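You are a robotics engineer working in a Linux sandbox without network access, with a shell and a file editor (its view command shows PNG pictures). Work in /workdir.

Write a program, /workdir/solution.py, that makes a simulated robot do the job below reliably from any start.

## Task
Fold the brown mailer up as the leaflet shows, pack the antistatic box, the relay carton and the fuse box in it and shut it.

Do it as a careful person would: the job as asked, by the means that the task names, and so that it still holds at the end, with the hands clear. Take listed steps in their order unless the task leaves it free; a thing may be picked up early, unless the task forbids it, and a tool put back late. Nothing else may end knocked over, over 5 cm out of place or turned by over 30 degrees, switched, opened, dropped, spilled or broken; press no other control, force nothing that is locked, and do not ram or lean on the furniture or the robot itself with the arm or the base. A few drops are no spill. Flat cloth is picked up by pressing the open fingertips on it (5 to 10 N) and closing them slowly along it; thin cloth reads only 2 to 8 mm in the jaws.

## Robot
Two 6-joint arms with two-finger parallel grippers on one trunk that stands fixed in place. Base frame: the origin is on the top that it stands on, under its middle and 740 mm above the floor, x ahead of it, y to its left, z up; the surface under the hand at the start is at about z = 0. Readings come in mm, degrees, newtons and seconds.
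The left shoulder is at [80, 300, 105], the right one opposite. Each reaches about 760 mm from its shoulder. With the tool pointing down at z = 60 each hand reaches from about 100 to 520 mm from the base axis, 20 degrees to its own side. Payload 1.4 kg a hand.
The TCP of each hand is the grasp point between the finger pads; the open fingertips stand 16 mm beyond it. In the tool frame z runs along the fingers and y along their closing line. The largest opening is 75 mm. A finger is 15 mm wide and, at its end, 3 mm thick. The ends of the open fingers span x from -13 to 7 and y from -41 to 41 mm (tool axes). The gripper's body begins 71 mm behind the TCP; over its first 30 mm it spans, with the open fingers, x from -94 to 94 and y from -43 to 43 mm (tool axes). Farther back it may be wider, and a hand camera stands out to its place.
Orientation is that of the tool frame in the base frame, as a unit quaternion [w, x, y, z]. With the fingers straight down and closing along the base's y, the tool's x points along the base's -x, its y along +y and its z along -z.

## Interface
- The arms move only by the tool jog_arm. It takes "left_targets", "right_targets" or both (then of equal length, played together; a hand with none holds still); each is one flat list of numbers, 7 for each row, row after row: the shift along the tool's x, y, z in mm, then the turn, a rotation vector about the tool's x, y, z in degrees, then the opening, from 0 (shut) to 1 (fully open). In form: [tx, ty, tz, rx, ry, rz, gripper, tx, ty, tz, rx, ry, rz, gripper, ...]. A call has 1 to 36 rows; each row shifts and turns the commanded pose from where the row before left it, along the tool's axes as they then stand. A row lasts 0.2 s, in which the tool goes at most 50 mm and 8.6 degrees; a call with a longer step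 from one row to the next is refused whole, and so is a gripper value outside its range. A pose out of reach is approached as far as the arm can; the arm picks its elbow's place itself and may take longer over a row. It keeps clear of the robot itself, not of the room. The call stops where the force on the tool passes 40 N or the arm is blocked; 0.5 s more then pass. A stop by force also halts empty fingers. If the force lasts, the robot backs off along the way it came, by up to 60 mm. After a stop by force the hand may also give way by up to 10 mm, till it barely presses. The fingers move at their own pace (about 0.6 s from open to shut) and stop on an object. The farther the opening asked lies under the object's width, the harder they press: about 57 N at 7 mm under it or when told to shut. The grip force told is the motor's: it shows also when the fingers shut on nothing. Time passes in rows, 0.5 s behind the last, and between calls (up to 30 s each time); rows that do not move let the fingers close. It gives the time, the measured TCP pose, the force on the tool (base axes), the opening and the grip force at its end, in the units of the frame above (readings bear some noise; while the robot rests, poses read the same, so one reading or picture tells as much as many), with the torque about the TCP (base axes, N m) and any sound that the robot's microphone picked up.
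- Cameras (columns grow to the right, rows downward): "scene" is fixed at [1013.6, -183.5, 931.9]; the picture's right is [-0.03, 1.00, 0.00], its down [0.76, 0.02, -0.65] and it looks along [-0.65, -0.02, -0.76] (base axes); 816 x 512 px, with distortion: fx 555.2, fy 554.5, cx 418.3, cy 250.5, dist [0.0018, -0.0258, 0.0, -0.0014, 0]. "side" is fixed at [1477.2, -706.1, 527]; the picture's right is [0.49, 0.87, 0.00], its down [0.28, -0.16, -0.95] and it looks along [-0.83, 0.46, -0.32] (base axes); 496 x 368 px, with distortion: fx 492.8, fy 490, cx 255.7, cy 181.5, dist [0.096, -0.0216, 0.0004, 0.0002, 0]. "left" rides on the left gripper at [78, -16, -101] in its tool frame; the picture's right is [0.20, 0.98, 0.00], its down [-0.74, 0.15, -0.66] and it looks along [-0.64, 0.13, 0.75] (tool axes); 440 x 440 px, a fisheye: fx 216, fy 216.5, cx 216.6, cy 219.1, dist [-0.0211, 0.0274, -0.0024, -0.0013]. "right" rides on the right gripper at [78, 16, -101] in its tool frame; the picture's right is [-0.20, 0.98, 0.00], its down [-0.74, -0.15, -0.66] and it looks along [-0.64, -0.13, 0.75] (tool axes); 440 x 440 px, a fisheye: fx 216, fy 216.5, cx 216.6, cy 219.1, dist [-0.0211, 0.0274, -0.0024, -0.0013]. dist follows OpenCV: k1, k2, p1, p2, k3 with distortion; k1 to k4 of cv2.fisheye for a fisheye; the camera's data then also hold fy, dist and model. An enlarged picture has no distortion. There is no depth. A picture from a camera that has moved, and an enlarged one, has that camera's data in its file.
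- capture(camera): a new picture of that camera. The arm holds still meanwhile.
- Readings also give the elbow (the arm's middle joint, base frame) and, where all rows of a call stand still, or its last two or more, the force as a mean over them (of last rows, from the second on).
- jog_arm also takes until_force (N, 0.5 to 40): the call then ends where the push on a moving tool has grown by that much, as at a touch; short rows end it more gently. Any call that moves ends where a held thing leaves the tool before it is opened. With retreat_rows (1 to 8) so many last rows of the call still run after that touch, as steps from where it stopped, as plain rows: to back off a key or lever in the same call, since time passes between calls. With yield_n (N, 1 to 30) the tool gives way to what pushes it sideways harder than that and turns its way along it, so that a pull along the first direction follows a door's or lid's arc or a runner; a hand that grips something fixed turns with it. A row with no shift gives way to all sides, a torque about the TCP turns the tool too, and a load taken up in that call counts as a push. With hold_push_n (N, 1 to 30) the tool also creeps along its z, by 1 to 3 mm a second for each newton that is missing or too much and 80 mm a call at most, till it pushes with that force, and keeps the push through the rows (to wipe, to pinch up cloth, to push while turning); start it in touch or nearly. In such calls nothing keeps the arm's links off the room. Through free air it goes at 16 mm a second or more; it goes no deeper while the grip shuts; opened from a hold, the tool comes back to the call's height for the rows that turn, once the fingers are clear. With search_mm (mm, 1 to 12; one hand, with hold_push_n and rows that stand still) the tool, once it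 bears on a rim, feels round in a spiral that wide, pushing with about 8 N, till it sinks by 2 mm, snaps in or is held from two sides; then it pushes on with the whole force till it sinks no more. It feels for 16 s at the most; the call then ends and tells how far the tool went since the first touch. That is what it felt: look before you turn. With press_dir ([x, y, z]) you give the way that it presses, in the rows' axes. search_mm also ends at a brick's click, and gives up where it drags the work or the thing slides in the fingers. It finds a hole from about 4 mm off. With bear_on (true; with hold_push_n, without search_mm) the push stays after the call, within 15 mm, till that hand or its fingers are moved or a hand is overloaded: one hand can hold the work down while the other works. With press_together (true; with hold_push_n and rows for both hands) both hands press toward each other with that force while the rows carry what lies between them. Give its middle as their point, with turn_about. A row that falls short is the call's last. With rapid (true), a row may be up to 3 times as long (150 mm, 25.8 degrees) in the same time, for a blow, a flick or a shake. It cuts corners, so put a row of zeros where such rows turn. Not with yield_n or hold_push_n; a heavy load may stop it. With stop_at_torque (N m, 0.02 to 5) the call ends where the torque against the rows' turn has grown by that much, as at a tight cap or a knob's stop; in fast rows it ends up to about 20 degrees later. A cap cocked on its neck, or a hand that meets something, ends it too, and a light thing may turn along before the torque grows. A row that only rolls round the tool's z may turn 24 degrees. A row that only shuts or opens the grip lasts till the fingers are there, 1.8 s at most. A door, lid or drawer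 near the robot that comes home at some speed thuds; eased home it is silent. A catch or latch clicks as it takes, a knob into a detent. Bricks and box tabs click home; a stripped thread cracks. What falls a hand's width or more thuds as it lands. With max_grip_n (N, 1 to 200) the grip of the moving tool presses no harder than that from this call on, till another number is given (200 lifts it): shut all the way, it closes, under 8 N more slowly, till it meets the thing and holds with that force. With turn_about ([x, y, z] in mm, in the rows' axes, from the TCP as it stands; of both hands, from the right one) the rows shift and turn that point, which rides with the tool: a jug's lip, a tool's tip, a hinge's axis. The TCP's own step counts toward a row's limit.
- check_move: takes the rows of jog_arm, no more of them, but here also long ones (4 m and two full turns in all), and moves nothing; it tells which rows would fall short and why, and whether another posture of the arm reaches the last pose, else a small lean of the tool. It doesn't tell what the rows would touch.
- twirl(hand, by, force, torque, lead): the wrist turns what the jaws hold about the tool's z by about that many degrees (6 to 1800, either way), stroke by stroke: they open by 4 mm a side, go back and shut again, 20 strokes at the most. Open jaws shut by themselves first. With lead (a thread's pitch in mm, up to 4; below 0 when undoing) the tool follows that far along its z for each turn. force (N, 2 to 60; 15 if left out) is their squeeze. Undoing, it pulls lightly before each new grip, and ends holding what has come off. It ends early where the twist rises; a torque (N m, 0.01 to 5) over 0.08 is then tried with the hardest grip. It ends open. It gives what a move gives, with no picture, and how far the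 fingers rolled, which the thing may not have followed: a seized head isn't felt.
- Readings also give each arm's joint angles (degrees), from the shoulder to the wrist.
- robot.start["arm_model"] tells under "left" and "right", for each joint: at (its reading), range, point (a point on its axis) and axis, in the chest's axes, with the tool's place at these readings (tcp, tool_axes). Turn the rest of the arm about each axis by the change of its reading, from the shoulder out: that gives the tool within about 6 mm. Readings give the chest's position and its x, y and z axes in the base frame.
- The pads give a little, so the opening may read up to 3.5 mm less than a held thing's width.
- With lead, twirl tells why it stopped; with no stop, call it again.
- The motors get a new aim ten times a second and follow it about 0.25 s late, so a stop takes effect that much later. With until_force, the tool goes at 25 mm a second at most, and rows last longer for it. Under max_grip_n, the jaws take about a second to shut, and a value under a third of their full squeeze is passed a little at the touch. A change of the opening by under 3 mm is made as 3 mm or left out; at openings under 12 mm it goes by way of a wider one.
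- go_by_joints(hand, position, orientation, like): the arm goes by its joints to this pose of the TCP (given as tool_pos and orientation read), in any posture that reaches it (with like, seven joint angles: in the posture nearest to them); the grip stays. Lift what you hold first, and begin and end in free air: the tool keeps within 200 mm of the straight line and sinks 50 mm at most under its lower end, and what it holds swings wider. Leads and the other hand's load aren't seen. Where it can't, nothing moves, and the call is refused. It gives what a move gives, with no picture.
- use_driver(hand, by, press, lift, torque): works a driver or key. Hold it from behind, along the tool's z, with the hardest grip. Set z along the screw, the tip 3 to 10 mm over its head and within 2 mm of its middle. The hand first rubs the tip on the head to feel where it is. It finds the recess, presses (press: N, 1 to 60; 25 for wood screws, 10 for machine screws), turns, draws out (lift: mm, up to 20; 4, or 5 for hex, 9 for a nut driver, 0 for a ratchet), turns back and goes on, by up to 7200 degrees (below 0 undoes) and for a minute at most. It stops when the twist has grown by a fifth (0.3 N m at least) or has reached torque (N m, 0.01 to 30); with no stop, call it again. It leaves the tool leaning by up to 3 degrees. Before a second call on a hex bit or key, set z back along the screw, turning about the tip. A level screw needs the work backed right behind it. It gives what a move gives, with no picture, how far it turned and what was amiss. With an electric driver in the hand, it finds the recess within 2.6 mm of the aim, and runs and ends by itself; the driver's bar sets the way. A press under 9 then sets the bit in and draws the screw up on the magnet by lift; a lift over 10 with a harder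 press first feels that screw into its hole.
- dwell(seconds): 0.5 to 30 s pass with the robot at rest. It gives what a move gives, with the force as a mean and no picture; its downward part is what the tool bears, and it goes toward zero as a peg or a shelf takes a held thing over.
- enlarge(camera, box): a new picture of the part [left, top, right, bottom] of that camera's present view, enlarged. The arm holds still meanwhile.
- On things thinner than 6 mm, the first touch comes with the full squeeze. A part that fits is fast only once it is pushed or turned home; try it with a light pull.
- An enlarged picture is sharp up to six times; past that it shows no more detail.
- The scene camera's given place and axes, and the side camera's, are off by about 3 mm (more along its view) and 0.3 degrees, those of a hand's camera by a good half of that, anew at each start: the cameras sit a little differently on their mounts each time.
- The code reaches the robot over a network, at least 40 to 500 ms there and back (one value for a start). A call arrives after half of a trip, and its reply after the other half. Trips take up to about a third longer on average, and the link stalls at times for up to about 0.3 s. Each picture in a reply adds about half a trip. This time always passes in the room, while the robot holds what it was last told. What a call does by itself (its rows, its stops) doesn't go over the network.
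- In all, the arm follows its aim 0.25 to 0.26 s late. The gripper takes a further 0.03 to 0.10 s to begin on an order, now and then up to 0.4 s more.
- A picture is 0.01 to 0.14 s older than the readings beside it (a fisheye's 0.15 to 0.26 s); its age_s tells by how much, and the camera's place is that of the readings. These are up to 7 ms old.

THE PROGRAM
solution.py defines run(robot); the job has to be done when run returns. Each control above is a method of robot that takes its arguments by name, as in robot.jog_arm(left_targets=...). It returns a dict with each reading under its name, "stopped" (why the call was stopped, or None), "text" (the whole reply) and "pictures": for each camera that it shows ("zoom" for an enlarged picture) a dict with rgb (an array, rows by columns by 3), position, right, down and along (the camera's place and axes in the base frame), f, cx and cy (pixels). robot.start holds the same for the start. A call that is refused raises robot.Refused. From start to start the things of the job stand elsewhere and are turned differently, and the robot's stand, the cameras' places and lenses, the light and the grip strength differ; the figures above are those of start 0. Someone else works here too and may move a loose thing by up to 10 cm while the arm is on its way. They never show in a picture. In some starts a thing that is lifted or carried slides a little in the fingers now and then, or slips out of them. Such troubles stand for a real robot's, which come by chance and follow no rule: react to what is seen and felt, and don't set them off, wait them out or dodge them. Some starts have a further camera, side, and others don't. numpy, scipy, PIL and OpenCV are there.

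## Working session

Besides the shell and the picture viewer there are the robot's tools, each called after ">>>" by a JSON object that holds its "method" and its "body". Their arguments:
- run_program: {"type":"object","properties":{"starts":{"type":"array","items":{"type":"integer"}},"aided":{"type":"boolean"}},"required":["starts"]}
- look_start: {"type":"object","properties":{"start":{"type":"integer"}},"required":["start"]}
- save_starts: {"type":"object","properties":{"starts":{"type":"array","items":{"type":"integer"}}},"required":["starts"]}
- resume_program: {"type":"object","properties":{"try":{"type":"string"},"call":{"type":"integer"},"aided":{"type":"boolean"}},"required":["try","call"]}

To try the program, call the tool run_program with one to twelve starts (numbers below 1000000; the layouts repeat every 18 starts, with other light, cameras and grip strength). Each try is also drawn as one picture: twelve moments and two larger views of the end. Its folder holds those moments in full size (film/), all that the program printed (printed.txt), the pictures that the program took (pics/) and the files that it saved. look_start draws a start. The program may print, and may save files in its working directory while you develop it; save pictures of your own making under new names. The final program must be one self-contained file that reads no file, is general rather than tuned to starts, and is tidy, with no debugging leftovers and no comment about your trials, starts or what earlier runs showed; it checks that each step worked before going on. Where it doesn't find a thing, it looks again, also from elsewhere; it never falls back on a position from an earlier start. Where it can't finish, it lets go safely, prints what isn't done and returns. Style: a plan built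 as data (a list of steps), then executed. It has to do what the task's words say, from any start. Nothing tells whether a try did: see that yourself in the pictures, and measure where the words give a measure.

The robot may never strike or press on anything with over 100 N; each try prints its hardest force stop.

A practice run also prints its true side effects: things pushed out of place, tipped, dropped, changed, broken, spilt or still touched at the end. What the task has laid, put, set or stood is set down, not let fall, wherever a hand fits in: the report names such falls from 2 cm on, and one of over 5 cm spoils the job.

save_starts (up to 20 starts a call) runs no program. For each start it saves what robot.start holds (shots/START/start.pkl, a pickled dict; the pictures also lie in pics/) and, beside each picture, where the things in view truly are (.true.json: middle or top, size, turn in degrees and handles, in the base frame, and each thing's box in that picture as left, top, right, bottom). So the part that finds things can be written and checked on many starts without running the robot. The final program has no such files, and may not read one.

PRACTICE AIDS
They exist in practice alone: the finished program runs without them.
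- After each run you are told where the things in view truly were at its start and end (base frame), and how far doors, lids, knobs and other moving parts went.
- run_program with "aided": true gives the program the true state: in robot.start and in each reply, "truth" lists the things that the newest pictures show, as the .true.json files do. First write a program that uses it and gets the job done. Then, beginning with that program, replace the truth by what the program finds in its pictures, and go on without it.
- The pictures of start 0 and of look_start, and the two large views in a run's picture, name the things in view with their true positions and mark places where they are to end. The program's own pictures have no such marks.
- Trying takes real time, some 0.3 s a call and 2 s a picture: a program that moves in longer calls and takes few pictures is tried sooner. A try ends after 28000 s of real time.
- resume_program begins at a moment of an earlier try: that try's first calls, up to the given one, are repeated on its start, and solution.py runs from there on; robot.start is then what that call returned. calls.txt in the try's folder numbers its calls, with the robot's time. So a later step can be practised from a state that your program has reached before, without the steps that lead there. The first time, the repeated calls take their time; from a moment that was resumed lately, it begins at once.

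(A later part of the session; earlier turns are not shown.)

>>> {"method": "run_program", "body": {"starts": [57,59,61,62,64,65,68,69,70,71,72,73], "aided": true}}

```text
start 57: the program ran to its end; ended at 1421 s after 770 calls; force stops 0; side effects: none; picture: runs/070_start57/film.png
truly, at the start (base frame, mm): brown mailer middle [266.0, 218.0, 2.0], turned 19.0 degrees; antistatic box middle [388.0, -221.0, 9.0], turned 47.0 degrees; brown mailer inside top [264.0, 222.0, 3.0], turned 19.0 degrees; relay carton middle [248.0, -111.0, 9.0], turned -56.0 degrees; fuse box middle [347.0, -53.0, 9.0], turned -115.0 degrees; brown mailer right outer wall middle [400.0, 265.0, 2.0], turned to 0.0 degrees (shut 90.0, open 0.0); brown mailer right wall top middle [435.0, 278.0, 2.0], turned to 0.0 degrees (shut 90.0, open 0.0); brown mailer right inner wall middle [470.0, 290.0, 2.0], turned to 0.0 degrees (shut 90.0, open 0.0); brown mailer right back ear middle [360.0, 356.0, 2.0], turned to 0.0 degrees (shut 90.0, open 0.0); brown mailer right front ear middle [426.0, 169.0, 2.0], turned to -0.0 degrees (shut 90.0, open 0.0); brown mailer back wall middle [232.0, 313.0, 2.0], turned to -0.0 degrees (shut 90.0, open 0.0); brown mailer right lid wing middle [314.0, 448.0, 2.0], turned to 0.0 degrees (shut 90.0, open 0.0); brown mailer front wall middle [299.0, 123.0, 2.0], turned to 0.0 degrees (shut 90.0, open 0.0); brown mailer lid middle [199.0, 406.0, 2.0], turned to 0.0 degrees (shut 90.0, open 0.0); brown mailer left back ear middle [105.0, 267.0, 2.0], turned to 0.0 degrees (shut 90.0, open 0.0); brown mailer left outer wall middle [131.0, 171.0, 2.0], turned to 0.0 degrees (shut 90.0, open 0.0)
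truly, at the end (base frame, mm): brown mailer middle [353.0, 24.0, 2.0], turned 86.0 degrees; antistatic box middle [316.0, -5.0, 12.0], turned 84.0 degrees; relay carton middle [379.0, 68.0, 12.0], turned 85.0 degrees; fuse box middle [376.0, -20.0, 12.0], turned -94.0 degrees; brown mailer left wall top middle [345.0, -81.0, 69.0], turned to 92.3 degrees (shut 90.0, open 0.0); brown mailer right wall top middle [361.0, 129.0, 69.0], turned to 92.1 degrees (shut 90.0, open 0.0); brown mailer left outer wall middle [345.0, -85.0, 36.0], turned to 89.6 degrees (shut 90.0, open 0.0); brown mailer left lid wing middle [346.0, -72.0, 42.0], turned to 92.1 degrees (shut 90.0, open 0.0); brown mailer left inner wall middle [345.0, -77.0, 36.0], turned to 87.1 degrees (shut 90.0, open 0.0); brown mailer right outer wall middle [361.0, 132.0, 36.0], turned to 89.6 degrees (shut 90.0, open 0.0); brown mailer right lid wing middle [360.0, 120.0, 42.0], turned to 90.4 degrees (shut 90.0, open 0.0); brown mailer right inner wall middle [360.0, 125.0, 36.0], turned to 87.3 degrees (shut 90.0, open 0.0); brown mailer lid middle [353.0, 24.0, 67.0], turned to 90.9 degrees (shut 90.0, open 0.0); brown mailer front wall middle [420.0, 19.0, 35.0], turned to 89.2 degrees (shut 90.0, open 0.0); brown mailer tuck flap middle [417.0, 19.0, 34.0], turned to 88.7 degrees (shut 90.0, open 0.0); brown mailer back wall middle [287.0, 29.0, 36.0], turned to 91.1 degrees (shut 90.0, open 0.0)
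truly, parts that move: brown mailer right outer wall turns from 90 (shut) to 0 (open) degrees: 0 at the start, -6.5 to 90.4 on the way, 89.6 at the end; brown mailer right wall top turns from 90 (shut) to 0 (open) degrees: 0 at the start, -1.6 to 98.9 on the way, 92.1 at the end; brown mailer right inner wall turns from 90 (shut) to 0 (open) degrees: 0 at the start, 0 to 115.6 on the way, 87.3 at the end; brown mailer right back ear turns from 90 (shut) to 0 (open) degrees: 0 at the start, -76.7 to 158.6 on the way, 89.6 at the end; brown mailer right front ear turns from 90 (shut) to 0 (open) degrees: -0 at the start, -43 to 152.7 on the way, 89.6 at the end; brown mailer back wall turns from 90 (shut) to 0 (open) degrees: -0 at the start, -0.1 to 91.1 on the way, 91.1 at the end; brown mailer right lid wing turns from 90 (shut) to 0 (open) degrees: 0 at the start, 0 to 166.2 on the way, 90.4 at the end; brown mailer front wall turns from 90 (shut) to 0 (open) degrees: 0 at the start, 0 to 151.2 on the way, 89.2 at the end

start 59: the program ran to its end; ended at 1031 s after 644 calls; force stops 0; side effects: none; picture: runs/070_start59/film.png
truly, at the start (base frame, mm): brown mailer middle [239.0, -148.0, 2.0], turned 167.0 degrees; antistatic box middle [491.0, -236.0, 11.0], turned -125.0 degrees; brown mailer inside top [238.0, -152.0, 3.0], turned 167.0 degrees; relay carton middle [601.0, -319.0, 9.0], turned 104.0 degrees; fuse box middle [456.0, -353.0, 9.0], turned -32.0 degrees; brown mailer left back ear middle [349.0, -274.0, 2.0], turned to 0.0 degrees (shut 90.0, open 0.0); brown mailer left wall top middle [415.0, -187.0, 2.0], turned to -0.0 degrees (shut 90.0, open 0.0); brown mailer left inner wall middle [451.0, -195.0, 2.0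], turned to -0.0 degrees (shut 90.0, open 0.0); brown mailer left lid wing middle [315.0, -370.0, 2.0], turned to 0.0 degrees (shut 90.0, open 0.0); brown mailer left outer wall middle [378.0, -179.0, 2.0], turned to -0.0 degrees (shut 90.0, open 0.0); brown mailer back wall middle [217.0, -246.0, 2.0], turned to 0.0 degrees (shut 90.0, open 0.0); brown mailer lid middle [195.0, -342.0, 2.0], turned to -0.0 degrees (shut 90.0, open 0.0); brown mailer left front ear middle [393.0, -81.0, 2.0], turned to -0.0 degrees (shut 90.0, open 0.0); brown mailer tuck flap middle [174.0, -435.0, 2.0], turned to -0.0 degrees (shut 90.0, open 0.0); brown mailer front wall middle [261.0, -50.0, 2.0], turned to -0.0 degrees (shut 90.0, open 0.0); brown mailer right back ear middle [86.0, -215.0, 2.0], turned to 0.0 degrees (shut 90.0, open 0.0)
truly, at the end (base frame, mm): brown mailer middle [360.0, -46.0, 2.0], turned 94.0 degrees; antistatic box middle [332.0, -84.0, 12.0], turned -86.0 degrees; fuse box middle [393.0, -88.0, 12.0], turned 94.0 degrees; brown mailer left wall top middle [368.0, -151.0, 69.0], turned to 93.2 degrees (shut 90.0, open 0.0); brown mailer right wall top middle [353.0, 59.0, 69.0], turned to 92.3 degrees (shut 90.0, open 0.0); brown mailer right outer wall middle [352.0, 62.0, 36.0], turned to 89.6 degrees (shut 90.0, open 0.0); brown mailer left outer wall middle [369.0, -154.0, 36.0], turned to 89.6 degrees (shut 90.0, open 0.0); brown mailer right lid wing middle [353.0, 50.0, 42.0], turned to 91.4 degrees (shut 90.0, open 0.0); brown mailer left lid wing middle [368.0, -142.0, 42.0], turned to 91.6 degrees (shut 90.0, open 0.0); brown mailer right inner wall middle [353.0, 55.0, 36.0], turned to 87.0 degrees (shut 90.0, open 0.0); brown mailer left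 inner wall middle [368.0, -147.0, 36.0], turned to 86.1 degrees (shut 90.0, open 0.0); brown mailer left front ear middle [405.0, -148.0, 35.0], turned to 89.6 degrees (shut 90.0, open 0.0); brown mailer lid middle [360.0, -46.0, 67.0], turned to 90.9 degrees (shut 90.0, open 0.0); brown mailer front wall middle [427.0, -41.0, 35.0], turned to 89.2 degrees (shut 90.0, open 0.0); brown mailer tuck flap middle [424.0, -41.0, 34.0], turned to 88.8 degrees (shut 90.0, open 0.0); brown mailer back wall middle [295.0, -51.0, 36.0], turned to 91.1 degrees (shut 90.0, open 0.0)
truly, parts that move: brown mailer left back ear turns from 90 (shut) to 0 (open) degrees: 0 at the start, -73.2 to 168.9 on the way, 89.6 at the end; brown mailer left wall top turns from 90 (shut) to 0 (open) degrees: -0 at the start, -1.4 to 98.3 on the way, 93.2 at the end; brown mailer left inner wall turns from 90 (shut) to 0 (open) degrees: -0 at the start, -0 to 112.3 on the way, 86.1 at the end; brown mailer left lid wing turns from 90 (shut) to 0 (open) degrees: 0 at the start, 0 to 170.1 on the way, 91.6 at the end; brown mailer left outer wall turns from 90 (shut) to 0 (open) degrees: -0 at the start, -2.8 to 90.4 on the way, 89.6 at the end; brown mailer back wall turns from 90 (shut) to 0 (open) degrees: 0 at the start, -0.1 to 91.1 on the way, 91.1 at the end; brown mailer lid turns from 90 (shut) to 0 (open) degrees: -0 at the start, -46.1 to 90.9 on the way, 90.9 at the end; brown mailer left front ear turns from 90 (shut) to 0 (open) degrees: -0 at the start, -27.9 to 150.8 on the way, 89.6 at the end

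start 61: the program ran to its end; ended at 348 s after 212 calls; force stops 0; side effects: none; picture: runs/070_start61/film.png
truly, at the start (base frame, mm): brown mailer middle [257.0, 270.0, 2.0], turned 100.0 degrees; antistatic box middle [412.0, -245.0, 9.0], turned -63.0 degrees; brown mailer inside top [253.0, 269.0, 3.0], turned 100.0 degrees; relay carton middle [153.0, 25.0, 9.0], turned 96.0 degrees; fuse box middle [302.0, -254.0, 9.0], turned 50.0 degrees; brown mailer front wall middle [355.0, 288.0, 2.0], turned to 0.0 degrees (shut 90.0, open 0.0); brown mailer right front ear middle [330.0, 420.0, 2.0], turned to -0.0 degrees (shut 90.0, open 0.0); brown mailer left front ear middle [378.0, 155.0, 2.0], turned to -0.0 degrees (shut 90.0, open 0.0); brown mailer right outer wall middle [231.0, 410.0, 2.0], turned to 0.0 degrees (shut 90.0, open 0.0); brown mailer left outer wall middle [282.0, 130.0, 2.0], turned to 0.0 degrees (shut 90.0, open 0.0); brown mailer right wall top middle [225.0, 447.0, 2.0], turned to 0.0 degrees (shut 90.0, open 0.0); brown mailer left wall top middle [289.0, 93.0, 2.0], turned to 0.0 degrees (shut 90.0, open 0.0); brown mailer back wall middle [158.0, 252.0, 2.0], turned to -0.0 degrees (shut 90.0, open 0.0); brown mailer right inner wall middle [218.0, 483.0, 2.0], turned to 0.0 degrees (shut 90.0, open 0.0); brown mailer left inner wall middle [295.0, 57.0, 2.0], turned to 0.0 degrees (shut 90.0, open 0.0); brown mailer right back ear middle [135.0, 385.0, 2.0], turned to 0.0 degrees (shut 90.0, open 0.0)
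truly, at the end (base frame, mm): brown mailer middle [392.0, 94.0, 2.0], turned 84.0 degrees; antistatic box middle [303.0, -330.0, 9.0], turned -1.0 degrees; brown mailer inside top [388.0, 94.0, 3.0], turned 84.0 degrees; relay carton middle [412.0, -341.0, 9.0], turned -16.0 degrees; fuse box middle [435.0, -271.0, 9.0], turned 30.0 degrees; brown mailer right inner wall middle [415.0, 309.0, 2.0], turned to 0.1 degrees (shut 90.0, open 0.0); brown mailer right wall top middle [411.0, 273.0, 2.0], turned to 0.2 degrees (shut 90.0, open 0.0); brown mailer left inner wall middle [368.0, -122.0, 2.0], turned to 0.0 degrees (shut 90.0, open 0.0); brown mailer right outer wall middle [407.0, 235.0, 2.0], turned to 0.3 degrees (shut 90.0, open 0.0); brown mailer left wall top middle [372.0, -85.0, 2.0], turned to 0.4 degrees (shut 90.0, open 0.0); brown mailer right front ear middle [505.0, 217.0, 2.0], turned to 0.8 degrees (shut 90.0, open 0.0); brown mailer left outer wall middle [376.0, -48.0, 2.0], turned to 0.1 degrees (shut 90.0, open 0.0); brown mailer left front ear middle [476.0, -51.0, 2.0], turned to 0.0 degrees (shut 90.0, open 0.0); brown mailer right back ear middle [307.0, 239.0, 2.0], turned to 1.3 degrees (shut 90.0, open 0.0); brown mailer left back ear middle [279.0, -30.0, 2.0], turned to 0.1 degrees (shut 90.0, open 0.0); brown mailer front wall middle [491.0, 83.0, 2.0], turned to -0.2 degrees (shut 90.0, open 0.0)
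truly, parts that move: brown mailer front wall turns from 90 (shut) to 0 (open) degrees: 0 at the start, -0.2 to 0.1 on the way, -0.2 at the end; brown mailer right front ear turns from 90 (shut) to 0 (open) degrees: -0 at the start, -0 to 0.8 on the way, 0.8 at the end; brown mailer left front ear turns from 90 (shut) to 0 (open) degrees: -0 at the start, -0 to 0.3 on the way, 0 at the end; brown mailer right outer wall turns from 90 (shut) to 0 (open) degrees: 0 at the start, 0 to 0.3 on the way, 0.3 at the end; brown mailer left outer wall turns from 90 (shut) to 0 (open) degrees: 0 at the start, 0 to 0.3 on the way, 0.1 at the end; brown mailer right wall top turns from 90 (shut) to 0 (open) degrees: 0 at the start, 0 to 0.4 on the way, 0.2 at the end; brown mailer left wall top turns from 90 (shut) to 0 (open) degrees: 0 at the start, 0 to 0.5 on the way, 0.4 at the end; brown mailer back wall turns from 90 (shut) to 0 (open) degrees: -0 at the start, -0.1 to 0.1 on the way, 0.1 at the end

start 62: the program ran to its end; ended at 1343 s after 728 calls; force stops 1, the hardest at 40 N; side effects: none; picture: runs/070_start62/film.png
truly, at the start (base frame, mm): brown mailer middle [223.0, 63.0, 2.0], turned 151.0 degrees; antistatic box middle [576.0, -244.0, 9.0], turned 97.0 degrees; brown mailer inside top [221.0, 60.0, 3.0], turned 151.0 degrees; relay carton middle [347.0, -275.0, 9.0], turned 178.0 degrees; fuse box middle [465.0, -422.0, 9.0], turned 119.0 degrees; brown mailer front wall middle [271.0, 151.0, 2.0], turned to 0.0 degrees (shut 90.0, open 0.0); brown mailer left lid wing middle [233.0, -172.0, 2.0], turned to 0.0 degrees (shut 90.0, open 0.0); brown mailer left front ear middle [389.0, 85.0, 2.0], turned to -0.0 degrees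 (shut 90.0, open 0.0); brown mailer left back ear middle [293.0, -89.0, 2.0], turned to 0.0 degrees (shut 90.0, open 0.0); brown mailer right front ear middle [153.0, 215.0, 2.0], turned to -0.0 degrees (shut 90.0, open 0.0); brown mailer left inner wall middle [412.0, -42.0, 2.0], turned to 0.0 degrees (shut 90.0, open 0.0); brown mailer left wall top middle [380.0, -24.0, 2.0], turned to 0.0 degrees (shut 90.0, open 0.0); brown mailer left outer wall middle [347.0, -6.0, 2.0], turned to 0.0 degrees (shut 90.0, open 0.0); brown mailer lid middle [126.0, -112.0, 2.0], turned to -0.0 degrees (shut 90.0, open 0.0); brown mailer tuck flap middle [80.0, -195.0, 2.0], turned to -0.0 degrees (shut 90.0, open 0.0); brown mailer right outer wall middle [98.0, 132.0, 2.0], turned to 0.0 degrees (shut 90.0, open 0.0)
truly, at the end (base frame, mm): brown mailer middle [356.0, -49.0, 2.0], turned 91.0 degrees; antistatic box middle [331.0, -93.0, 12.0], turned -87.0 degrees; brown mailer inside top [352.0, -49.0, 3.0], turned 91.0 degrees; relay carton middle [386.0, -14.0, 12.0], turned -88.0 degrees; fuse box middle [393.0, -104.0, 12.0], turned -88.0 degrees; brown mailer left wall top middle [358.0, -154.0, 69.0], turned to 93.4 degrees (shut 90.0, open 0.0); brown mailer right wall top middle [353.0, 56.0, 69.0], turned to 92.6 degrees (shut 90.0, open 0.0); brown mailer left lid wing middle [362.0, -144.0, 55.0], turned to 93.6 degrees (shut 90.0, open 0.0); brown mailer right lid wing middle [358.0, 47.0, 55.0], turned to 92.4 degrees (shut 90.0, open 0.0); brown mailer left outer wall middle [358.0, -157.0, 36.0], turned to 89.6 degrees (shut 90.0, open 0.0); brown mailer left front ear middle [395.0, -153.0, 35.0], turned to 89.6 degrees (shut 90.0, open 0.0); brown mailer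 left inner wall middle [358.0, -150.0, 36.0], turned to 86.0 degrees (shut 90.0, open 0.0); brown mailer right outer wall middle [353.0, 60.0, 36.0], turned to 89.6 degrees (shut 90.0, open 0.0); brown mailer right front ear middle [390.0, 57.0, 35.0], turned to 89.6 degrees (shut 90.0, open 0.0); brown mailer right inner wall middle [353.0, 53.0, 36.0], turned to 86.8 degrees (shut 90.0, open 0.0); brown mailer left back ear middle [322.0, -155.0, 34.0], turned to 89.6 degrees (shut 90.0, open 0.0)
truly, parts that move: brown mailer front wall turns from 90 (shut) to 0 (open) degrees: 0 at the start, -0.2 to 143.9 on the way, 89.4 at the end; brown mailer left lid wing turns from 90 (shut) to 0 (open) degrees: 0 at the start, -2.8 to 168 on the way, 93.6 at the end; brown mailer left front ear turns from 90 (shut) to 0 (open) degrees: -0 at the start, -20.1 to 152.2 on the way, 89.6 at the end; brown mailer left back ear turns from 90 (shut) to 0 (open) degrees: 0 at the start, -76.5 to 155.6 on the way, 89.6 at the end; brown mailer right front ear turns from 90 (shut) to 0 (open) degrees: -0 at the start, -20.1 to 164 on the way, 89.6 at the end; brown mailer left inner wall turns from 90 (shut) to 0 (open) degrees: 0 at the start, 0 to 112.6 on the way, 86 at the end; brown mailer left wall top turns from 90 (shut) to 0 (open) degrees: 0 at the start, -1.2 to 98.3 on the way, 93.4 at the end; brown mailer left outer wall turns from 90 (shut) to 0 (open) degrees: 0 at the start, -3.5 to 90.4 on the way, 89.6 at the end

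start 64: the program ran to its end; ended at 1418 s after 697 calls; force stops 0; side effects: none; picture: runs/070_start64/film.png
truly, at the start (base frame, mm): brown mailer middle [416.0, 293.0, 2.0], turned 112.0 degrees; antistatic box middle [242.0, -125.0, 9.0], turned -152.0 degrees; brown mailer inside top [412.0, 292.0, 3.0], turned 112.0 degrees; relay carton middle [389.0, -13.0, 9.0], turned 56.0 degrees; fuse box middle [422.0, -124.0, 9.0], turned -157.0 degrees; brown mailer back wall middle [323.0, 256.0, 2.0], turned to -0.0 degrees (shut 90.0, open 0.0); brown mailer front wall middle [509.0, 330.0, 2.0], turned to 0.0 degrees (shut 90.0, open 0.0); brown mailer right outer wall middle [364.0, 425.0, 2.0], turned to 0.0 degrees (shut 90.0, open 0.0); brown mailer right back ear middle [274.0, 382.0, 2.0], turned to 0.0 degrees (shut 90.0, open 0.0); brown mailer left outer wall middle [469.0, 161.0, 2.0], turned to 0.0 degrees (shut 90.0, open 0.0); brown mailer left back ear middle [374.0, 131.0, 2.0], turned to 0.0 degrees (shut 90.0, open 0.0); brown mailer right front ear middle [459.0, 455.0, 2.0], turned to -0.0 degrees (shut 90.0, open 0.0); brown mailer right wall top middle [350.0, 460.0, 2.0], turned to 0.0 degrees (shut 90.0, open 0.0); brown mailer lid middle [231.0, 220.0, 2.0], turned to -0.0 degrees (shut 90.0, open 0.0); brown mailer left front ear middle [558.0, 204.0, 2.0], turned to -0.0 degrees (shut 90.0, open 0.0); brown mailer left wall top middle [482.0, 126.0, 2.0], turned to 0.0 degrees (shut 90.0, open 0.0)
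truly, at the end (base frame, mm): brown mailer middle [349.0, 43.0, 2.0], turned 89.0 degrees; antistatic box middle [318.0, 12.0, 12.0], turned -92.0 degrees; fuse box middle [379.0, 3.0, 12.0], turned -90.0 degrees; brown mailer left wall top middle [347.0, -62.0, 69.0], turned to 92.0 degrees (shut 90.0, open 0.0); brown mailer right wall top middle [350.0, 148.0, 69.0], turned to 93.5 degrees (shut 90.0, open 0.0); brown mailer left front ear middle [384.0, -62.0, 35.0], turned to 89.6 degrees (shut 90.0, open 0.0); brown mailer left outer wall middle [347.0, -65.0, 36.0], turned to 89.6 degrees (shut 90.0, open 0.0); brown mailer right outer wall middle [350.0, 152.0, 36.0], turned to 89.6 degrees (shut 90.0, open 0.0); brown mailer left lid wing middle [347.0, -52.0, 42.0], turned to 93.1 degrees (shut 90.0, open 0.0); brown mailer left inner wall middle [347.0, -58.0, 36.0], turned to 87.4 degrees (shut 90.0, open 0.0); brown mailer right lid wing middle [350.0, 139.0, 42.0], turned to 92.6 degrees (shut 90.0, open 0.0); brown mailer right inner wall middle [350.0, 145.0, 36.0], turned to 85.9 degrees (shut 90.0, open 0.0); brown mailer lid middle [348.0, 43.0, 67.0], turned to 90.9 degrees (shut 90.0, open 0.0); brown mailer front wall middle [415.0, 42.0, 35.0], turned to 89.2 degrees (shut 90.0, open 0.0); brown mailer tuck flap middle [412.0, 42.0, 34.0], turned to 88.7 degrees (shut 90.0, open 0.0); brown mailer back wall middle [283.0, 44.0, 36.0], turned to 91.1 degrees (shut 90.0, open 0.0)
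truly, parts that move: brown mailer back wall turns from 90 (shut) to 0 (open) degrees: -0 at the start, -0.1 to 91.1 on the way, 91.1 at the end; brown mailer front wall turns from 90 (shut) to 0 (open) degrees: 0 at the start, 0 to 147.2 on the way, 89.2 at the end; brown mailer right outer wall turns from 90 (shut) to 0 (open) degrees: 0 at the start, -0.9 to 90.4 on the way, 89.6 at the end; brown mailer right back ear turns from 90 (shut) to 0 (open) degrees: 0 at the start, -76.4 to 168.9 on the way, 89.6 at the end; brown mailer left outer wall turns from 90 (shut) to 0 (open) degrees: 0 at the start, -0.1 to 90.5 on the way, 89.6 at the end; brown mailer left back ear turns from 90 (shut) to 0 (open) degrees: 0 at the start, -76.4 to 172 on the way, 89.6 at the end; brown mailer right front ear turns from 90 (shut) to 0 (open) degrees: -0 at the start, -27.9 to 151.5 on the way, 89.6 at the end; brown mailer right wall top turns from 90 (shut) to 0 (open) degrees: 0 at the start, -1.1 to 98.4 on the way, 93.5 at the end

start 65: the program ran to its end; ended at 1167 s after 691 calls; force stops 0; side effects: none; picture: runs/070_start65/film.png
truly, at the start (base frame, mm): brown mailer middle [226.0, 36.0, 2.0], turned 128.0 degrees; antistatic box middle [261.0, -257.0, 9.0], turned -96.0 degrees; brown mailer inside top [223.0, 33.0, 3.0], turned 128.0 degrees; relay carton middle [509.0, -117.0, 9.0], turned -80.0 degrees; fuse box middle [600.0, -184.0, 9.0], turned -46.0 degrees; brown mailer left inner wall middle [360.0, -135.0, 2.0], turned to 0.0 degrees (shut 90.0, open 0.0); brown mailer right front ear middle [221.0, 203.0, 2.0], turned to -0.0 degrees (shut 90.0, open 0.0); brown mailer left wall top middle [337.0, -106.0, 2.0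], turned to 0.0 degrees (shut 90.0, open 0.0); brown mailer front wall middle [305.0, 98.0, 2.0], turned to 0.0 degrees (shut 90.0, open 0.0); brown mailer left back ear middle [231.0, -132.0, 2.0], turned to 0.0 degrees (shut 90.0, open 0.0); brown mailer left outer wall middle [314.0, -76.0, 2.0], turned to 0.0 degrees (shut 90.0, open 0.0); brown mailer left lid wing middle [144.0, -184.0, 2.0], turned to 0.0 degrees (shut 90.0, open 0.0); brown mailer left front ear middle [388.0, -9.0, 2.0], turned to -0.0 degrees (shut 90.0, open 0.0); brown mailer right outer wall middle [139.0, 148.0, 2.0], turned to 0.0 degrees (shut 90.0, open 0.0); brown mailer right wall top middle [115.0, 178.0, 2.0], turned to 0.0 degrees (shut 90.0, open 0.0); brown mailer right inner wall middle [93.0, 207.0, 2.0], turned to 0.0 degrees (shut 90.0, open 0.0)
truly, at the end (base frame, mm): brown mailer middle [352.0, -34.0, 2.0], turned 87.0 degrees; fuse box middle [382.0, -77.0, 12.0], turned 87.0 degrees; brown mailer right wall top middle [358.0, 72.0, 69.0], turned to 91.9 degrees (shut 90.0, open 0.0); brown mailer left wall top middle [346.0, -139.0, 69.0], turned to 93.1 degrees (shut 90.0, open 0.0); brown mailer right front ear middle [395.0, 69.0, 35.0], turned to 89.6 degrees (shut 90.0, open 0.0); brown mailer right outer wall middle [358.0, 75.0, 36.0], turned to 89.6 degrees (shut 90.0, open 0.0); brown mailer left front ear middle [383.0, -141.0, 35.0], turned to 89.6 degrees (shut 90.0, open 0.0); brown mailer right lid wing middle [358.0, 62.0, 42.0], turned to 92.2 degrees (shut 90.0, open 0.0); brown mailer left outer wall middle [346.0, -142.0, 36.0], turned to 89.6 degrees (shut 90.0, open 0.0); brown mailer right inner wall middle [358.0, 68.0, 36.0], turned to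 87.5 degrees (shut 90.0, open 0.0); brown mailer left lid wing middle [347.0, -130.0, 42.0], turned to 91.3 degrees (shut 90.0, open 0.0); brown mailer left inner wall middle [347.0, -135.0, 36.0], turned to 86.3 degrees (shut 90.0, open 0.0); brown mailer lid middle [352.0, -33.0, 67.0], turned to 90.9 degrees (shut 90.0, open 0.0); brown mailer front wall middle [419.0, -37.0, 35.0], turned to 89.2 degrees (shut 90.0, open 0.0); brown mailer tuck flap middle [416.0, -37.0, 34.0], turned to 88.7 degrees (shut 90.0, open 0.0); brown mailer back wall middle [286.0, -30.0, 36.0], turned to 91.1 degrees (shut 90.0, open 0.0)
truly, parts that move: brown mailer left inner wall turns from 90 (shut) to 0 (open) degrees: 0 at the start, 0 to 114.2 on the way, 86.3 at the end; brown mailer right front ear turns from 90 (shut) to 0 (open) degrees: -0 at the start, -27.9 to 160.6 on the way, 89.6 at the end; brown mailer left wall top turns from 90 (shut) to 0 (open) degrees: 0 at the start, -1 to 98.3 on the way, 93.1 at the end; brown mailer front wall turns from 90 (shut) to 0 (open) degrees: 0 at the start, 0 to 147.3 on the way, 89.2 at the end; brown mailer left back ear turns from 90 (shut) to 0 (open) degrees: 0 at the start, -74.7 to 163 on the way, 89.6 at the end; brown mailer left outer wall turns from 90 (shut) to 0 (open) degrees: 0 at the start, -4.6 to 90.4 on the way, 89.6 at the end; brown mailer left lid wing turns from 90 (shut) to 0 (open) degrees: 0 at the start, -1.9 to 168.4 on the way, 91.3 at the end; brown mailer left front ear turns from 90 (shut) to 0 (open) degrees: -0 at the start, -27.9 to 151.7 on the way, 89.6 at the end

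start 68: the program ran to its end; ended at 1434 s after 702 calls; force stops 0; side effects: none; picture: runs/070_start68/film.png
truly, at the start (base frame, mm): brown mailer middle [244.0, 217.0, 2.0], turned 101.0 degrees; antistatic box middle [307.0, -188.0, 9.0], turned 122.0 degrees; brown mailer inside top [240.0, 216.0, 3.0], turned 101.0 degrees; relay carton middle [394.0, -3.0, 9.0], turned -66.0 degrees; fuse box middle [135.0, -90.0, 9.0], turned 77.0 degrees; brown mailer front wall middle [342.0, 236.0, 2.0], turned to 0.0 degrees (shut 90.0, open 0.0); brown mailer right front ear middle [316.0, 368.0, 2.0], turned to -0.0 degrees (shut 90.0, open 0.0); brown mailer right outer wall middle [217.0, 357.0, 2.0], turned to 0.0 degrees (shut 90.0, open 0.0); brown mailer left front ear middle [366.0, 103.0, 2.0], turned to -0.0 degrees (shut 90.0, open 0.0); brown mailer right wall top middle [210.0, 394.0, 2.0], turned to 0.0 degrees (shut 90.0, open 0.0); brown mailer right inner wall middle [203.0, 430.0, 2.0], turned to 0.0 degrees (shut 90.0, open 0.0); brown mailer left outer wall middle [270.0, 77.0, 2.0], turned to 0.0 degrees (shut 90.0, open 0.0); brown mailer back wall middle [145.0, 198.0, 2.0], turned to -0.0 degrees (shut 90.0, open 0.0); brown mailer right back ear middle [121.0, 331.0, 2.0], turned to 0.0 degrees (shut 90.0, open 0.0); brown mailer left wall top middle [277.0, 40.0, 2.0], turned to 0.0 degrees (shut 90.0, open 0.0); brown mailer left inner wall middle [284.0, 4.0, 2.0], turned to 0.0 degrees (shut 90.0, open 0.0)
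truly, at the end (base frame, mm): brown mailer middle [348.0, 37.0, 2.0], turned 89.0 degrees; relay carton middle [378.0, 78.0, 12.0], turned 89.0 degrees; fuse box middle [381.0, -12.0, 12.0], turned 89.0 degrees; brown mailer left wall top middle [347.0, -68.0, 69.0], turned to 92.8 degrees (shut 90.0, open 0.0); brown mailer right wall top middle [349.0, 142.0, 69.0], turned to 93.3 degrees (shut 90.0, open 0.0); brown mailer left outer wall middle [347.0, -71.0, 36.0], turned to 89.6 degrees (shut 90.0, open 0.0); brown mailer right outer wall middle [349.0, 146.0, 36.0], turned to 89.6 degrees (shut 90.0, open 0.0); brown mailer left lid wing middle [347.0, -59.0, 42.0], turned to 92.3 degrees (shut 90.0, open 0.0); brown mailer left inner wall middle [347.0, -64.0, 36.0], turned to 86.6 degrees (shut 90.0, open 0.0); brown mailer right lid wing middle [349.0, 133.0, 42.0], turned to 92.3 degrees (shut 90.0, open 0.0); brown mailer right inner wall middle [349.0, 139.0, 36.0], turned to 86.1 degrees (shut 90.0, open 0.0); brown mailer lid middle [348.0, 37.0, 67.0], turned to 90.9 degrees (shut 90.0, open 0.0); brown mailer front wall middle [415.0, 37.0, 35.0], turned to 89.2 degrees (shut 90.0, open 0.0); brown mailer tuck flap middle [412.0, 37.0, 34.0], turned to 88.7 degrees (shut 90.0, open 0.0); brown mailer back wall middle [282.0, 38.0, 36.0], turned to 91.1 degrees (shut 90.0, open 0.0)
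truly, parts that move: brown mailer front wall turns from 90 (shut) to 0 (open) degrees: 0 at the start, 0 to 150.5 on the way, 89.2 at the end; brown mailer right front ear turns from 90 (shut) to 0 (open) degrees: -0 at the start, -40.6 to 149.9 on the way, 89.6 at the end; brown mailer right outer wall turns from 90 (shut) to 0 (open) degrees: 0 at the start, -1.3 to 90.4 on the way, 89.6 at the end; brown mailer left front ear turns from 90 (shut) to 0 (open) degrees: -0 at the start, -40.6 to 155.7 on the way, 89.6 at the end; brown mailer right wall top turns from 90 (shut) to 0 (open) degrees: 0 at the start, -1.9 to 98.4 on the way, 93.3 at the end; brown mailer right inner wall turns from 90 (shut) to 0 (open) degrees: 0 at the start, 0 to 113.1 on the way, 86.1 at the end; brown mailer left outer wall turns from 90 (shut) to 0 (open) degrees: 0 at the start, -0.1 to 90.4 on the way, 89.6 at the end; brown mailer back wall turns from 90 (shut) to 0 (open) degrees: -0 at the start, -0.1 to 91.1 on the way, 91.1 at the end

start 69: the program ran to its end; ended at 1408 s after 745 calls; force stops 1, the hardest at 40 N; side effects: none; picture: runs/070_start69/film.png
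truly, at the start (base frame, mm): brown mailer middle [282.0, 257.0, 2.0], turned 82.0 degrees; antistatic box middle [331.0, -174.0, 9.0], turned 116.0 degrees; brown mailer inside top [278.0, 257.0, 3.0], turned 82.0 degrees; relay carton middle [134.0, -42.0, 9.0], turned -96.0 degrees; fuse box middle [219.0, -155.0, 9.0], turned 1.0 degrees; brown mailer front wall middle [381.0, 243.0, 2.0], turned to 0.0 degrees (shut 90.0, open 0.0); brown mailer right front ear middle [399.0, 376.0, 2.0], turned to -0.0 degrees (shut 90.0, open 0.0); brown mailer right outer wall middle [301.0, 398.0, 2.0], turned to 0.0 degrees (shut 90.0, open 0.0); brown mailer right wall top middle [307.0, 435.0, 2.0], turned to 0.0 degrees (shut 90.0, open 0.0); brown mailer left front ear middle [361.0, 109.0, 2.0], turned to -0.0 degrees (shut 90.0, open 0.0); brown mailer right inner wall middle [312.0, 471.0, 2.0], turned to 0.0 degrees (shut 90.0, open 0.0); brown mailer back wall middle [182.0, 271.0, 2.0], turned to -0.0 degrees (shut 90.0, open 0.0); brown mailer right back ear middle [202.0, 404.0, 2.0], turned to 0.0 degrees (shut 90.0, open 0.0); brown mailer left outer wall middle [262.0, 116.0, 2.0], turned to 0.0 degrees (shut 90.0, open 0.0); brown mailer left wall top middle [256.0, 79.0, 2.0], turned to 0.0 degrees (shut 90.0, open 0.0); brown mailer left back ear middle [164.0, 137.0, 2.0], turned to 0.0 degrees (shut 90.0, open 0.0)
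truly, at the end (base frame, mm): brown mailer middle [367.0, 34.0, 2.0], turned 92.0 degrees; antistatic box middle [334.0, -9.0, 12.0], turned -89.0 degrees; brown mailer right wall top middle [362.0, 139.0, 69.0], turned to 93.7 degrees (shut 90.0, open 0.0); brown mailer left wall top middle [372.0, -71.0, 69.0], turned to 91.9 degrees (shut 90.0, open 0.0); brown mailer right lid wing middle [366.0, 131.0, 51.0], turned to 91.0 degrees (shut 90.0, open 0.0); brown mailer left lid wing middle [374.0, -61.0, 51.0], turned to 92.5 degrees (shut 90.0, open 0.0); brown mailer right outer wall middle [362.0, 143.0, 36.0], turned to 89.6 degrees (shut 90.0, open 0.0); brown mailer left outer wall middle [372.0, -74.0, 36.0], turned to 89.6 degrees (shut 90.0, open 0.0); brown mailer right inner wall middle [363.0, 135.0, 36.0], turned to 85.7 degrees (shut 90.0, open 0.0); brown mailer lid middle [366.0, 34.0, 76.0], turned to 82.9 degrees (shut 90.0, open 0.0); brown mailer tuck flap middle [431.0, 37.0, 52.0], turned to 96.0 degrees (shut 90.0, open 0.0); brown mailer front wall middle [434.0, 37.0, 35.0], turned to 89.5 degrees (shut 90.0, open 0.0); brown mailer back wall middle [301.0, 31.0, 36.0], turned to 91.1 degrees (shut 90.0, open 0.0)
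truly, parts that move: brown mailer front wall turns from 90 (shut) to 0 (open) degrees: 0 at the start, 0 to 160.9 on the way, 89.5 at the end; brown mailer right front ear turns from 90 (shut) to 0 (open) degrees: -0 at the start, -76.6 to 149 on the way, 89.6 at the end; brown mailer right outer wall turns from 90 (shut) to 0 (open) degrees: 0 at the start, -2.6 to 90.4 on the way, 89.6 at the end; brown mailer right wall top turns from 90 (shut) to 0 (open) degrees: 0 at the start, -1.1 to 99.2 on the way, 93.7 at the end; brown mailer left front ear turns from 90 (shut) to 0 (open) degrees: -0 at the start, -76.6 to 161.5 on the way, 89.6 at the end; brown mailer right inner wall turns from 90 (shut) to 0 (open) degrees: 0 at the start, 0 to 115.3 on the way, 85.7 at the end; brown mailer back wall turns from 90 (shut) to 0 (open) degrees: -0 at the start, -0.1 to 91.1 on the way, 91.1 at the end; brown mailer right back ear turns from 90 (shut) to 0 (open) degrees: 0 at the start, -73.7 to 172 on the way, 89.6 at the end

start 70: the program ran to its end; ended at 1136 s after 675 calls; force stops 0; side effects: none; picture: runs/070_start70/film.png
truly, at the start (base frame, mm): brown mailer middle [326.0, 269.0, 2.0], turned 71.0 degrees; antistatic box middle [86.0, 96.0, 9.0], turned 172.0 degrees; brown mailer inside top [322.0, 270.0, 3.0], turned 71.0 degrees; relay carton middle [379.0, -155.0, 9.0], turned 18.0 degrees; fuse box middle [441.0, -42.0, 9.0], turned 98.0 degrees; brown mailer front wall middle [421.0, 236.0, 2.0], turned to 0.0 degrees (shut 90.0, open 0.0); brown mailer right front ear middle [464.0, 364.0, 2.0], turned to -0.0 degrees (shut 90.0, open 0.0); brown mailer right outer wall middle [372.0, 404.0, 2.0], turned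 to 0.0 degrees (shut 90.0, open 0.0); brown mailer right wall top middle [384.0, 439.0, 2.0], turned to 0.0 degrees (shut 90.0, open 0.0); brown mailer back wall middle [231.0, 302.0, 2.0], turned to -0.0 degrees (shut 90.0, open 0.0); brown mailer right inner wall middle [396.0, 474.0, 2.0], turned to 0.0 degrees (shut 90.0, open 0.0); brown mailer right back ear middle [276.0, 429.0, 2.0], turned to 0.0 degrees (shut 90.0, open 0.0); brown mailer left front ear middle [376.0, 109.0, 2.0], turned to -0.0 degrees (shut 90.0, open 0.0); brown mailer left outer wall middle [280.0, 134.0, 2.0], turned to 0.0 degrees (shut 90.0, open 0.0); brown mailer left wall top middle [268.0, 99.0, 2.0], turned to 0.0 degrees (shut 90.0, open 0.0); brown mailer left back ear middle [189.0, 173.0, 2.0], turned to 0.0 degrees (shut 90.0, open 0.0)
truly, at the end (base frame, mm): brown mailer middle [343.0, 35.0, 2.0], turned 90.0 degrees; antistatic box middle [310.0, -1.0, 12.0], turned -92.0 degrees; brown mailer inside top [339.0, 35.0, 3.0], turned 90.0 degrees; relay carton middle [369.0, 79.0, 12.0], turned 92.0 degrees; fuse box middle [372.0, -9.0, 12.0], turned 90.0 degrees; brown mailer left wall top middle [342.0, -70.0, 69.0], turned to 92.5 degrees (shut 90.0, open 0.0); brown mailer right wall top middle [343.0, 140.0, 69.0], turned to 93.8 degrees (shut 90.0, open 0.0); brown mailer left front ear middle [379.0, -70.0, 35.0], turned to 89.6 degrees (shut 90.0, open 0.0); brown mailer right front ear middle [380.0, 140.0, 35.0], turned to 89.6 degrees (shut 90.0, open 0.0); brown mailer left outer wall middle [342.0, -73.0, 36.0], turned to 89.6 degrees (shut 90.0, open 0.0); brown mailer right outer wall middle [343.0, 144.0, 36.0], turned to 89.6 degrees (shut 90.0, open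 0.0); brown mailer left lid wing middle [342.0, -61.0, 42.0], turned to 91.8 degrees (shut 90.0, open 0.0); brown mailer left inner wall middle [342.0, -66.0, 36.0], turned to 86.9 degrees (shut 90.0, open 0.0); brown mailer right lid wing middle [343.0, 131.0, 42.0], turned to 92.5 degrees (shut 90.0, open 0.0); brown mailer right inner wall middle [343.0, 136.0, 36.0], turned to 85.6 degrees (shut 90.0, open 0.0); brown mailer left back ear middle [306.0, -70.0, 34.0], turned to 89.6 degrees (shut 90.0, open 0.0)
truly, parts that move: brown mailer front wall turns from 90 (shut) to 0 (open) degrees: 0 at the start, 0 to 144.4 on the way, 89.2 at the end; brown mailer right front ear turns from 90 (shut) to 0 (open) degrees: -0 at the start, -21.4 to 151.2 on the way, 89.6 at the end; brown mailer right outer wall turns from 90 (shut) to 0 (open) degrees: 0 at the start, -2.6 to 90.4 on the way, 89.6 at the end; brown mailer right wall top turns from 90 (shut) to 0 (open) degrees: 0 at the start, -1.7 to 98.2 on the way, 93.8 at the end; brown mailer back wall turns from 90 (shut) to 0 (open) degrees: -0 at the start, -0.1 to 90.7 on the way, 90.7 at the end; brown mailer right inner wall turns from 90 (shut) to 0 (open) degrees: 0 at the start, 0 to 113.6 on the way, 85.6 at the end; brown mailer right back ear turns from 90 (shut) to 0 (open) degrees: 0 at the start, -74.7 to 167.9 on the way, 89.6 at the end; brown mailer left front ear turns from 90 (shut) to 0 (open) degrees: -0 at the start, -21.4 to 161 on the way, 89.6 at the end

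start 71: the program ran to its end; ended at 1091 s after 687 calls; force stops 0; side effects: none; picture: runs/070_start71/film.png
truly, at the start (base frame, mm): brown mailer middle [305.0, 212.0, 2.0], turned 83.0 degrees; antistatic box middle [364.0, -275.0, 9.0], turned -27.0 degrees; brown mailer inside top [301.0, 212.0, 3.0], turned 83.0 degrees; relay carton middle [409.0, -85.0, 9.0], turned -151.0 degrees; fuse box middle [131.0, -38.0, 9.0], turned 134.0 degrees; brown mailer right front ear middle [420.0, 333.0, 2.0], turned to -0.0 degrees (shut 90.0, open 0.0); brown mailer right outer wall middle [323.0, 353.0, 2.0], turned to 0.0 degrees (shut 90.0, open 0.0); brown mailer front wall middle [404.0, 199.0, 2.0], turned to 0.0 degrees (shut 90.0, open 0.0); brown mailer right wall top middle [328.0, 390.0, 2.0], turned to 0.0 degrees (shut 90.0, open 0.0); brown mailer right inner wall middle [332.0, 427.0, 2.0], turned to 0.0 degrees (shut 90.0, open 0.0); brown mailer right back ear middle [224.0, 358.0, 2.0], turned to 0.0 degrees (shut 90.0, open 0.0); brown mailer back wall middle [205.0, 225.0, 2.0], turned to -0.0 degrees (shut 90.0, open 0.0); brown mailer left front ear middle [386.0, 66.0, 2.0], turned to -0.0 degrees (shut 90.0, open 0.0); brown mailer left outer wall middle [287.0, 71.0, 2.0], turned to 0.0 degrees (shut 90.0, open 0.0); brown mailer right lid wing middle [121.0, 359.0, 2.0], turned to 0.0 degrees (shut 90.0, open 0.0); brown mailer left wall top middle [282.0, 34.0, 2.0], turned to 0.0 degrees (shut 90.0, open 0.0)
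truly, at the end (base frame, mm): brown mailer middle [350.0, 38.0, 2.0], turned 89.0 degrees; antistatic box middle [321.0, 3.0, 12.0], turned 86.0 degrees; brown mailer inside top [346.0, 38.0, 3.0], turned 89.0 degrees; relay carton middle [377.0, 83.0, 12.0], turned -90.0 degrees; fuse box middle [387.0, -2.0, 12.0], turned -93.0 degrees; brown mailer left wall top middle [347.0, -68.0, 69.0], turned to 92.7 degrees (shut 90.0, open 0.0); brown mailer right wall top middle [352.0, 143.0, 69.0], turned to 93.7 degrees (shut 90.0, open 0.0); brown mailer left front ear middle [384.0, -68.0, 35.0], turned to 89.6 degrees (shut 90.0, open 0.0); brown mailer left outer wall middle [347.0, -71.0, 36.0], turned to 89.6 degrees (shut 90.0, open 0.0); brown mailer left lid wing middle [347.0, -59.0, 42.0], turned to 90.9 degrees (shut 90.0, open 0.0); brown mailer left inner wall middle [347.0, -64.0, 36.0], turned to 86.7 degrees (shut 90.0, open 0.0); brown mailer right outer wall middle [352.0, 146.0, 36.0], turned to 89.6 degrees (shut 90.0, open 0.0); brown mailer right front ear middle [389.0, 142.0, 35.0], turned to 89.6 degrees (shut 90.0, open 0.0); brown mailer right lid wing middle [352.0, 134.0, 42.0], turned to 91.2 degrees (shut 90.0, open 0.0); brown mailer right inner wall middle [352.0, 139.0, 36.0], turned to 85.7 degrees (shut 90.0, open 0.0); brown mailer left back ear middle [311.0, -67.0, 34.0], turned to 89.6 degrees (shut 90.0, open 0.0)
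truly, parts that move: brown mailer right front ear turns from 90 (shut) to 0 (open) degrees: -0 at the start, -25.3 to 151.3 on the way, 89.6 at the end; brown mailer right outer wall turns from 90 (shut) to 0 (open) degrees: 0 at the start, -2 to 90.4 on the way, 89.6 at the end; brown mailer front wall turns from 90 (shut) to 0 (open) degrees: 0 at the start, 0 to 145.9 on the way, 89.2 at the end; brown mailer right wall top turns from 90 (shut) to 0 (open) degrees: 0 at the start, -1.3 to 98.3 on the way, 93.7 at the end; brown mailer right inner wall turns from 90 (shut) to 0 (open) degrees: 0 at the start, -0.1 to 112.1 on the way, 85.7 at the end; brown mailer right back ear turns from 90 (shut) to 0 (open) degrees: 0 at the start, -72.2 to 165.2 on the way, 89.6 at the end; brown mailer back wall turns from 90 (shut) to 0 (open) degrees: -0 at the start, -0.1 to 91.1 on the way, 91.1 at the end; brown mailer left front ear turns from 90 (shut) to 0 (open) degrees: -0 at the start, -25.3 to 161.9 on the way, 89.6 at the end

start 72: the program ran to its end; ended at 1213 s after 652 calls; force stops 0; side effects: none; picture: runs/070_start72/film.png
truly, at the start (base frame, mm): brown mailer middle [294.0, -70.0, 2.0], turned 100.0 degrees; antistatic box middle [561.0, -452.0, 9.0], turned -44.0 degrees; brown mailer inside top [290.0, -71.0, 3.0], turned 100.0 degrees; relay carton middle [516.0, -112.0, 9.0], turned 39.0 degrees; fuse box middle [452.0, -293.0, 9.0], turned -65.0 degrees; brown mailer left inner wall middle [331.0, -283.0, 2.0], turned to 0.0 degrees (shut 90.0, open 0.0); brown mailer left wall top middle [325.0, -247.0, 2.0], turned to 0.0 degrees (shut 90.0, open 0.0); brown mailer left front ear middle [415.0, -186.0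, 2.0], turned to -0.0 degrees (shut 90.0, open 0.0); brown mailer left outer wall middle [318.0, -210.0, 2.0], turned to 0.0 degrees (shut 90.0, open 0.0); brown mailer left back ear middle [219.0, -220.0, 2.0], turned to 0.0 degrees (shut 90.0, open 0.0); brown mailer right inner wall middle [257.0, 144.0, 2.0], turned to 0.0 degrees (shut 90.0, open 0.0); brown mailer right front ear middle [368.0, 80.0, 2.0], turned to -0.0 degrees (shut 90.0, open 0.0); brown mailer right wall top middle [263.0, 107.0, 2.0], turned to 0.0 degrees (shut 90.0, open 0.0); brown mailer front wall middle [393.0, -53.0, 2.0], turned to 0.0 degrees (shut 90.0, open 0.0); brown mailer right outer wall middle [269.0, 71.0, 2.0], turned to 0.0 degrees (shut 90.0, open 0.0); brown mailer left lid wing middle [117.0, -225.0, 2.0], turned to 0.0 degrees (shut 90.0, open 0.0)
truly, at the end (base frame, mm): brown mailer middle [352.0, -41.0, 2.0], turned 88.0 degrees; antistatic box middle [320.0, -72.0, 12.0], turned 87.0 degrees; fuse box middle [379.0, -91.0, 12.0], turned 89.0 degrees; brown mailer right wall top middle [355.0, 64.0, 69.0], turned to 92.6 degrees (shut 90.0, open 0.0); brown mailer left wall top middle [349.0, -146.0, 69.0], turned to 93.5 degrees (shut 90.0, open 0.0); brown mailer right outer wall middle [355.0, 67.0, 36.0], turned to 89.6 degrees (shut 90.0, open 0.0); brown mailer left front ear middle [386.0, -147.0, 35.0], turned to 89.6 degrees (shut 90.0, open 0.0); brown mailer right lid wing middle [355.0, 55.0, 42.0], turned to 92.8 degrees (shut 90.0, open 0.0); brown mailer left outer wall middle [349.0, -150.0, 36.0], turned to 89.6 degrees (shut 90.0, open 0.0); brown mailer right inner wall middle [355.0, 60.0, 36.0], turned to 86.8 degrees (shut 90.0, open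 0.0); brown mailer left lid wing middle [349.0, -137.0, 42.0], turned to 91.5 degrees (shut 90.0, open 0.0); brown mailer left inner wall middle [349.0, -143.0, 36.0], turned to 85.9 degrees (shut 90.0, open 0.0); brown mailer lid middle [352.0, -41.0, 67.0], turned to 90.9 degrees (shut 90.0, open 0.0); brown mailer front wall middle [419.0, -43.0, 35.0], turned to 89.2 degrees (shut 90.0, open 0.0); brown mailer tuck flap middle [416.0, -43.0, 34.0], turned to 88.7 degrees (shut 90.0, open 0.0); brown mailer back wall middle [286.0, -39.0, 36.0], turned to 91.1 degrees (shut 90.0, open 0.0)
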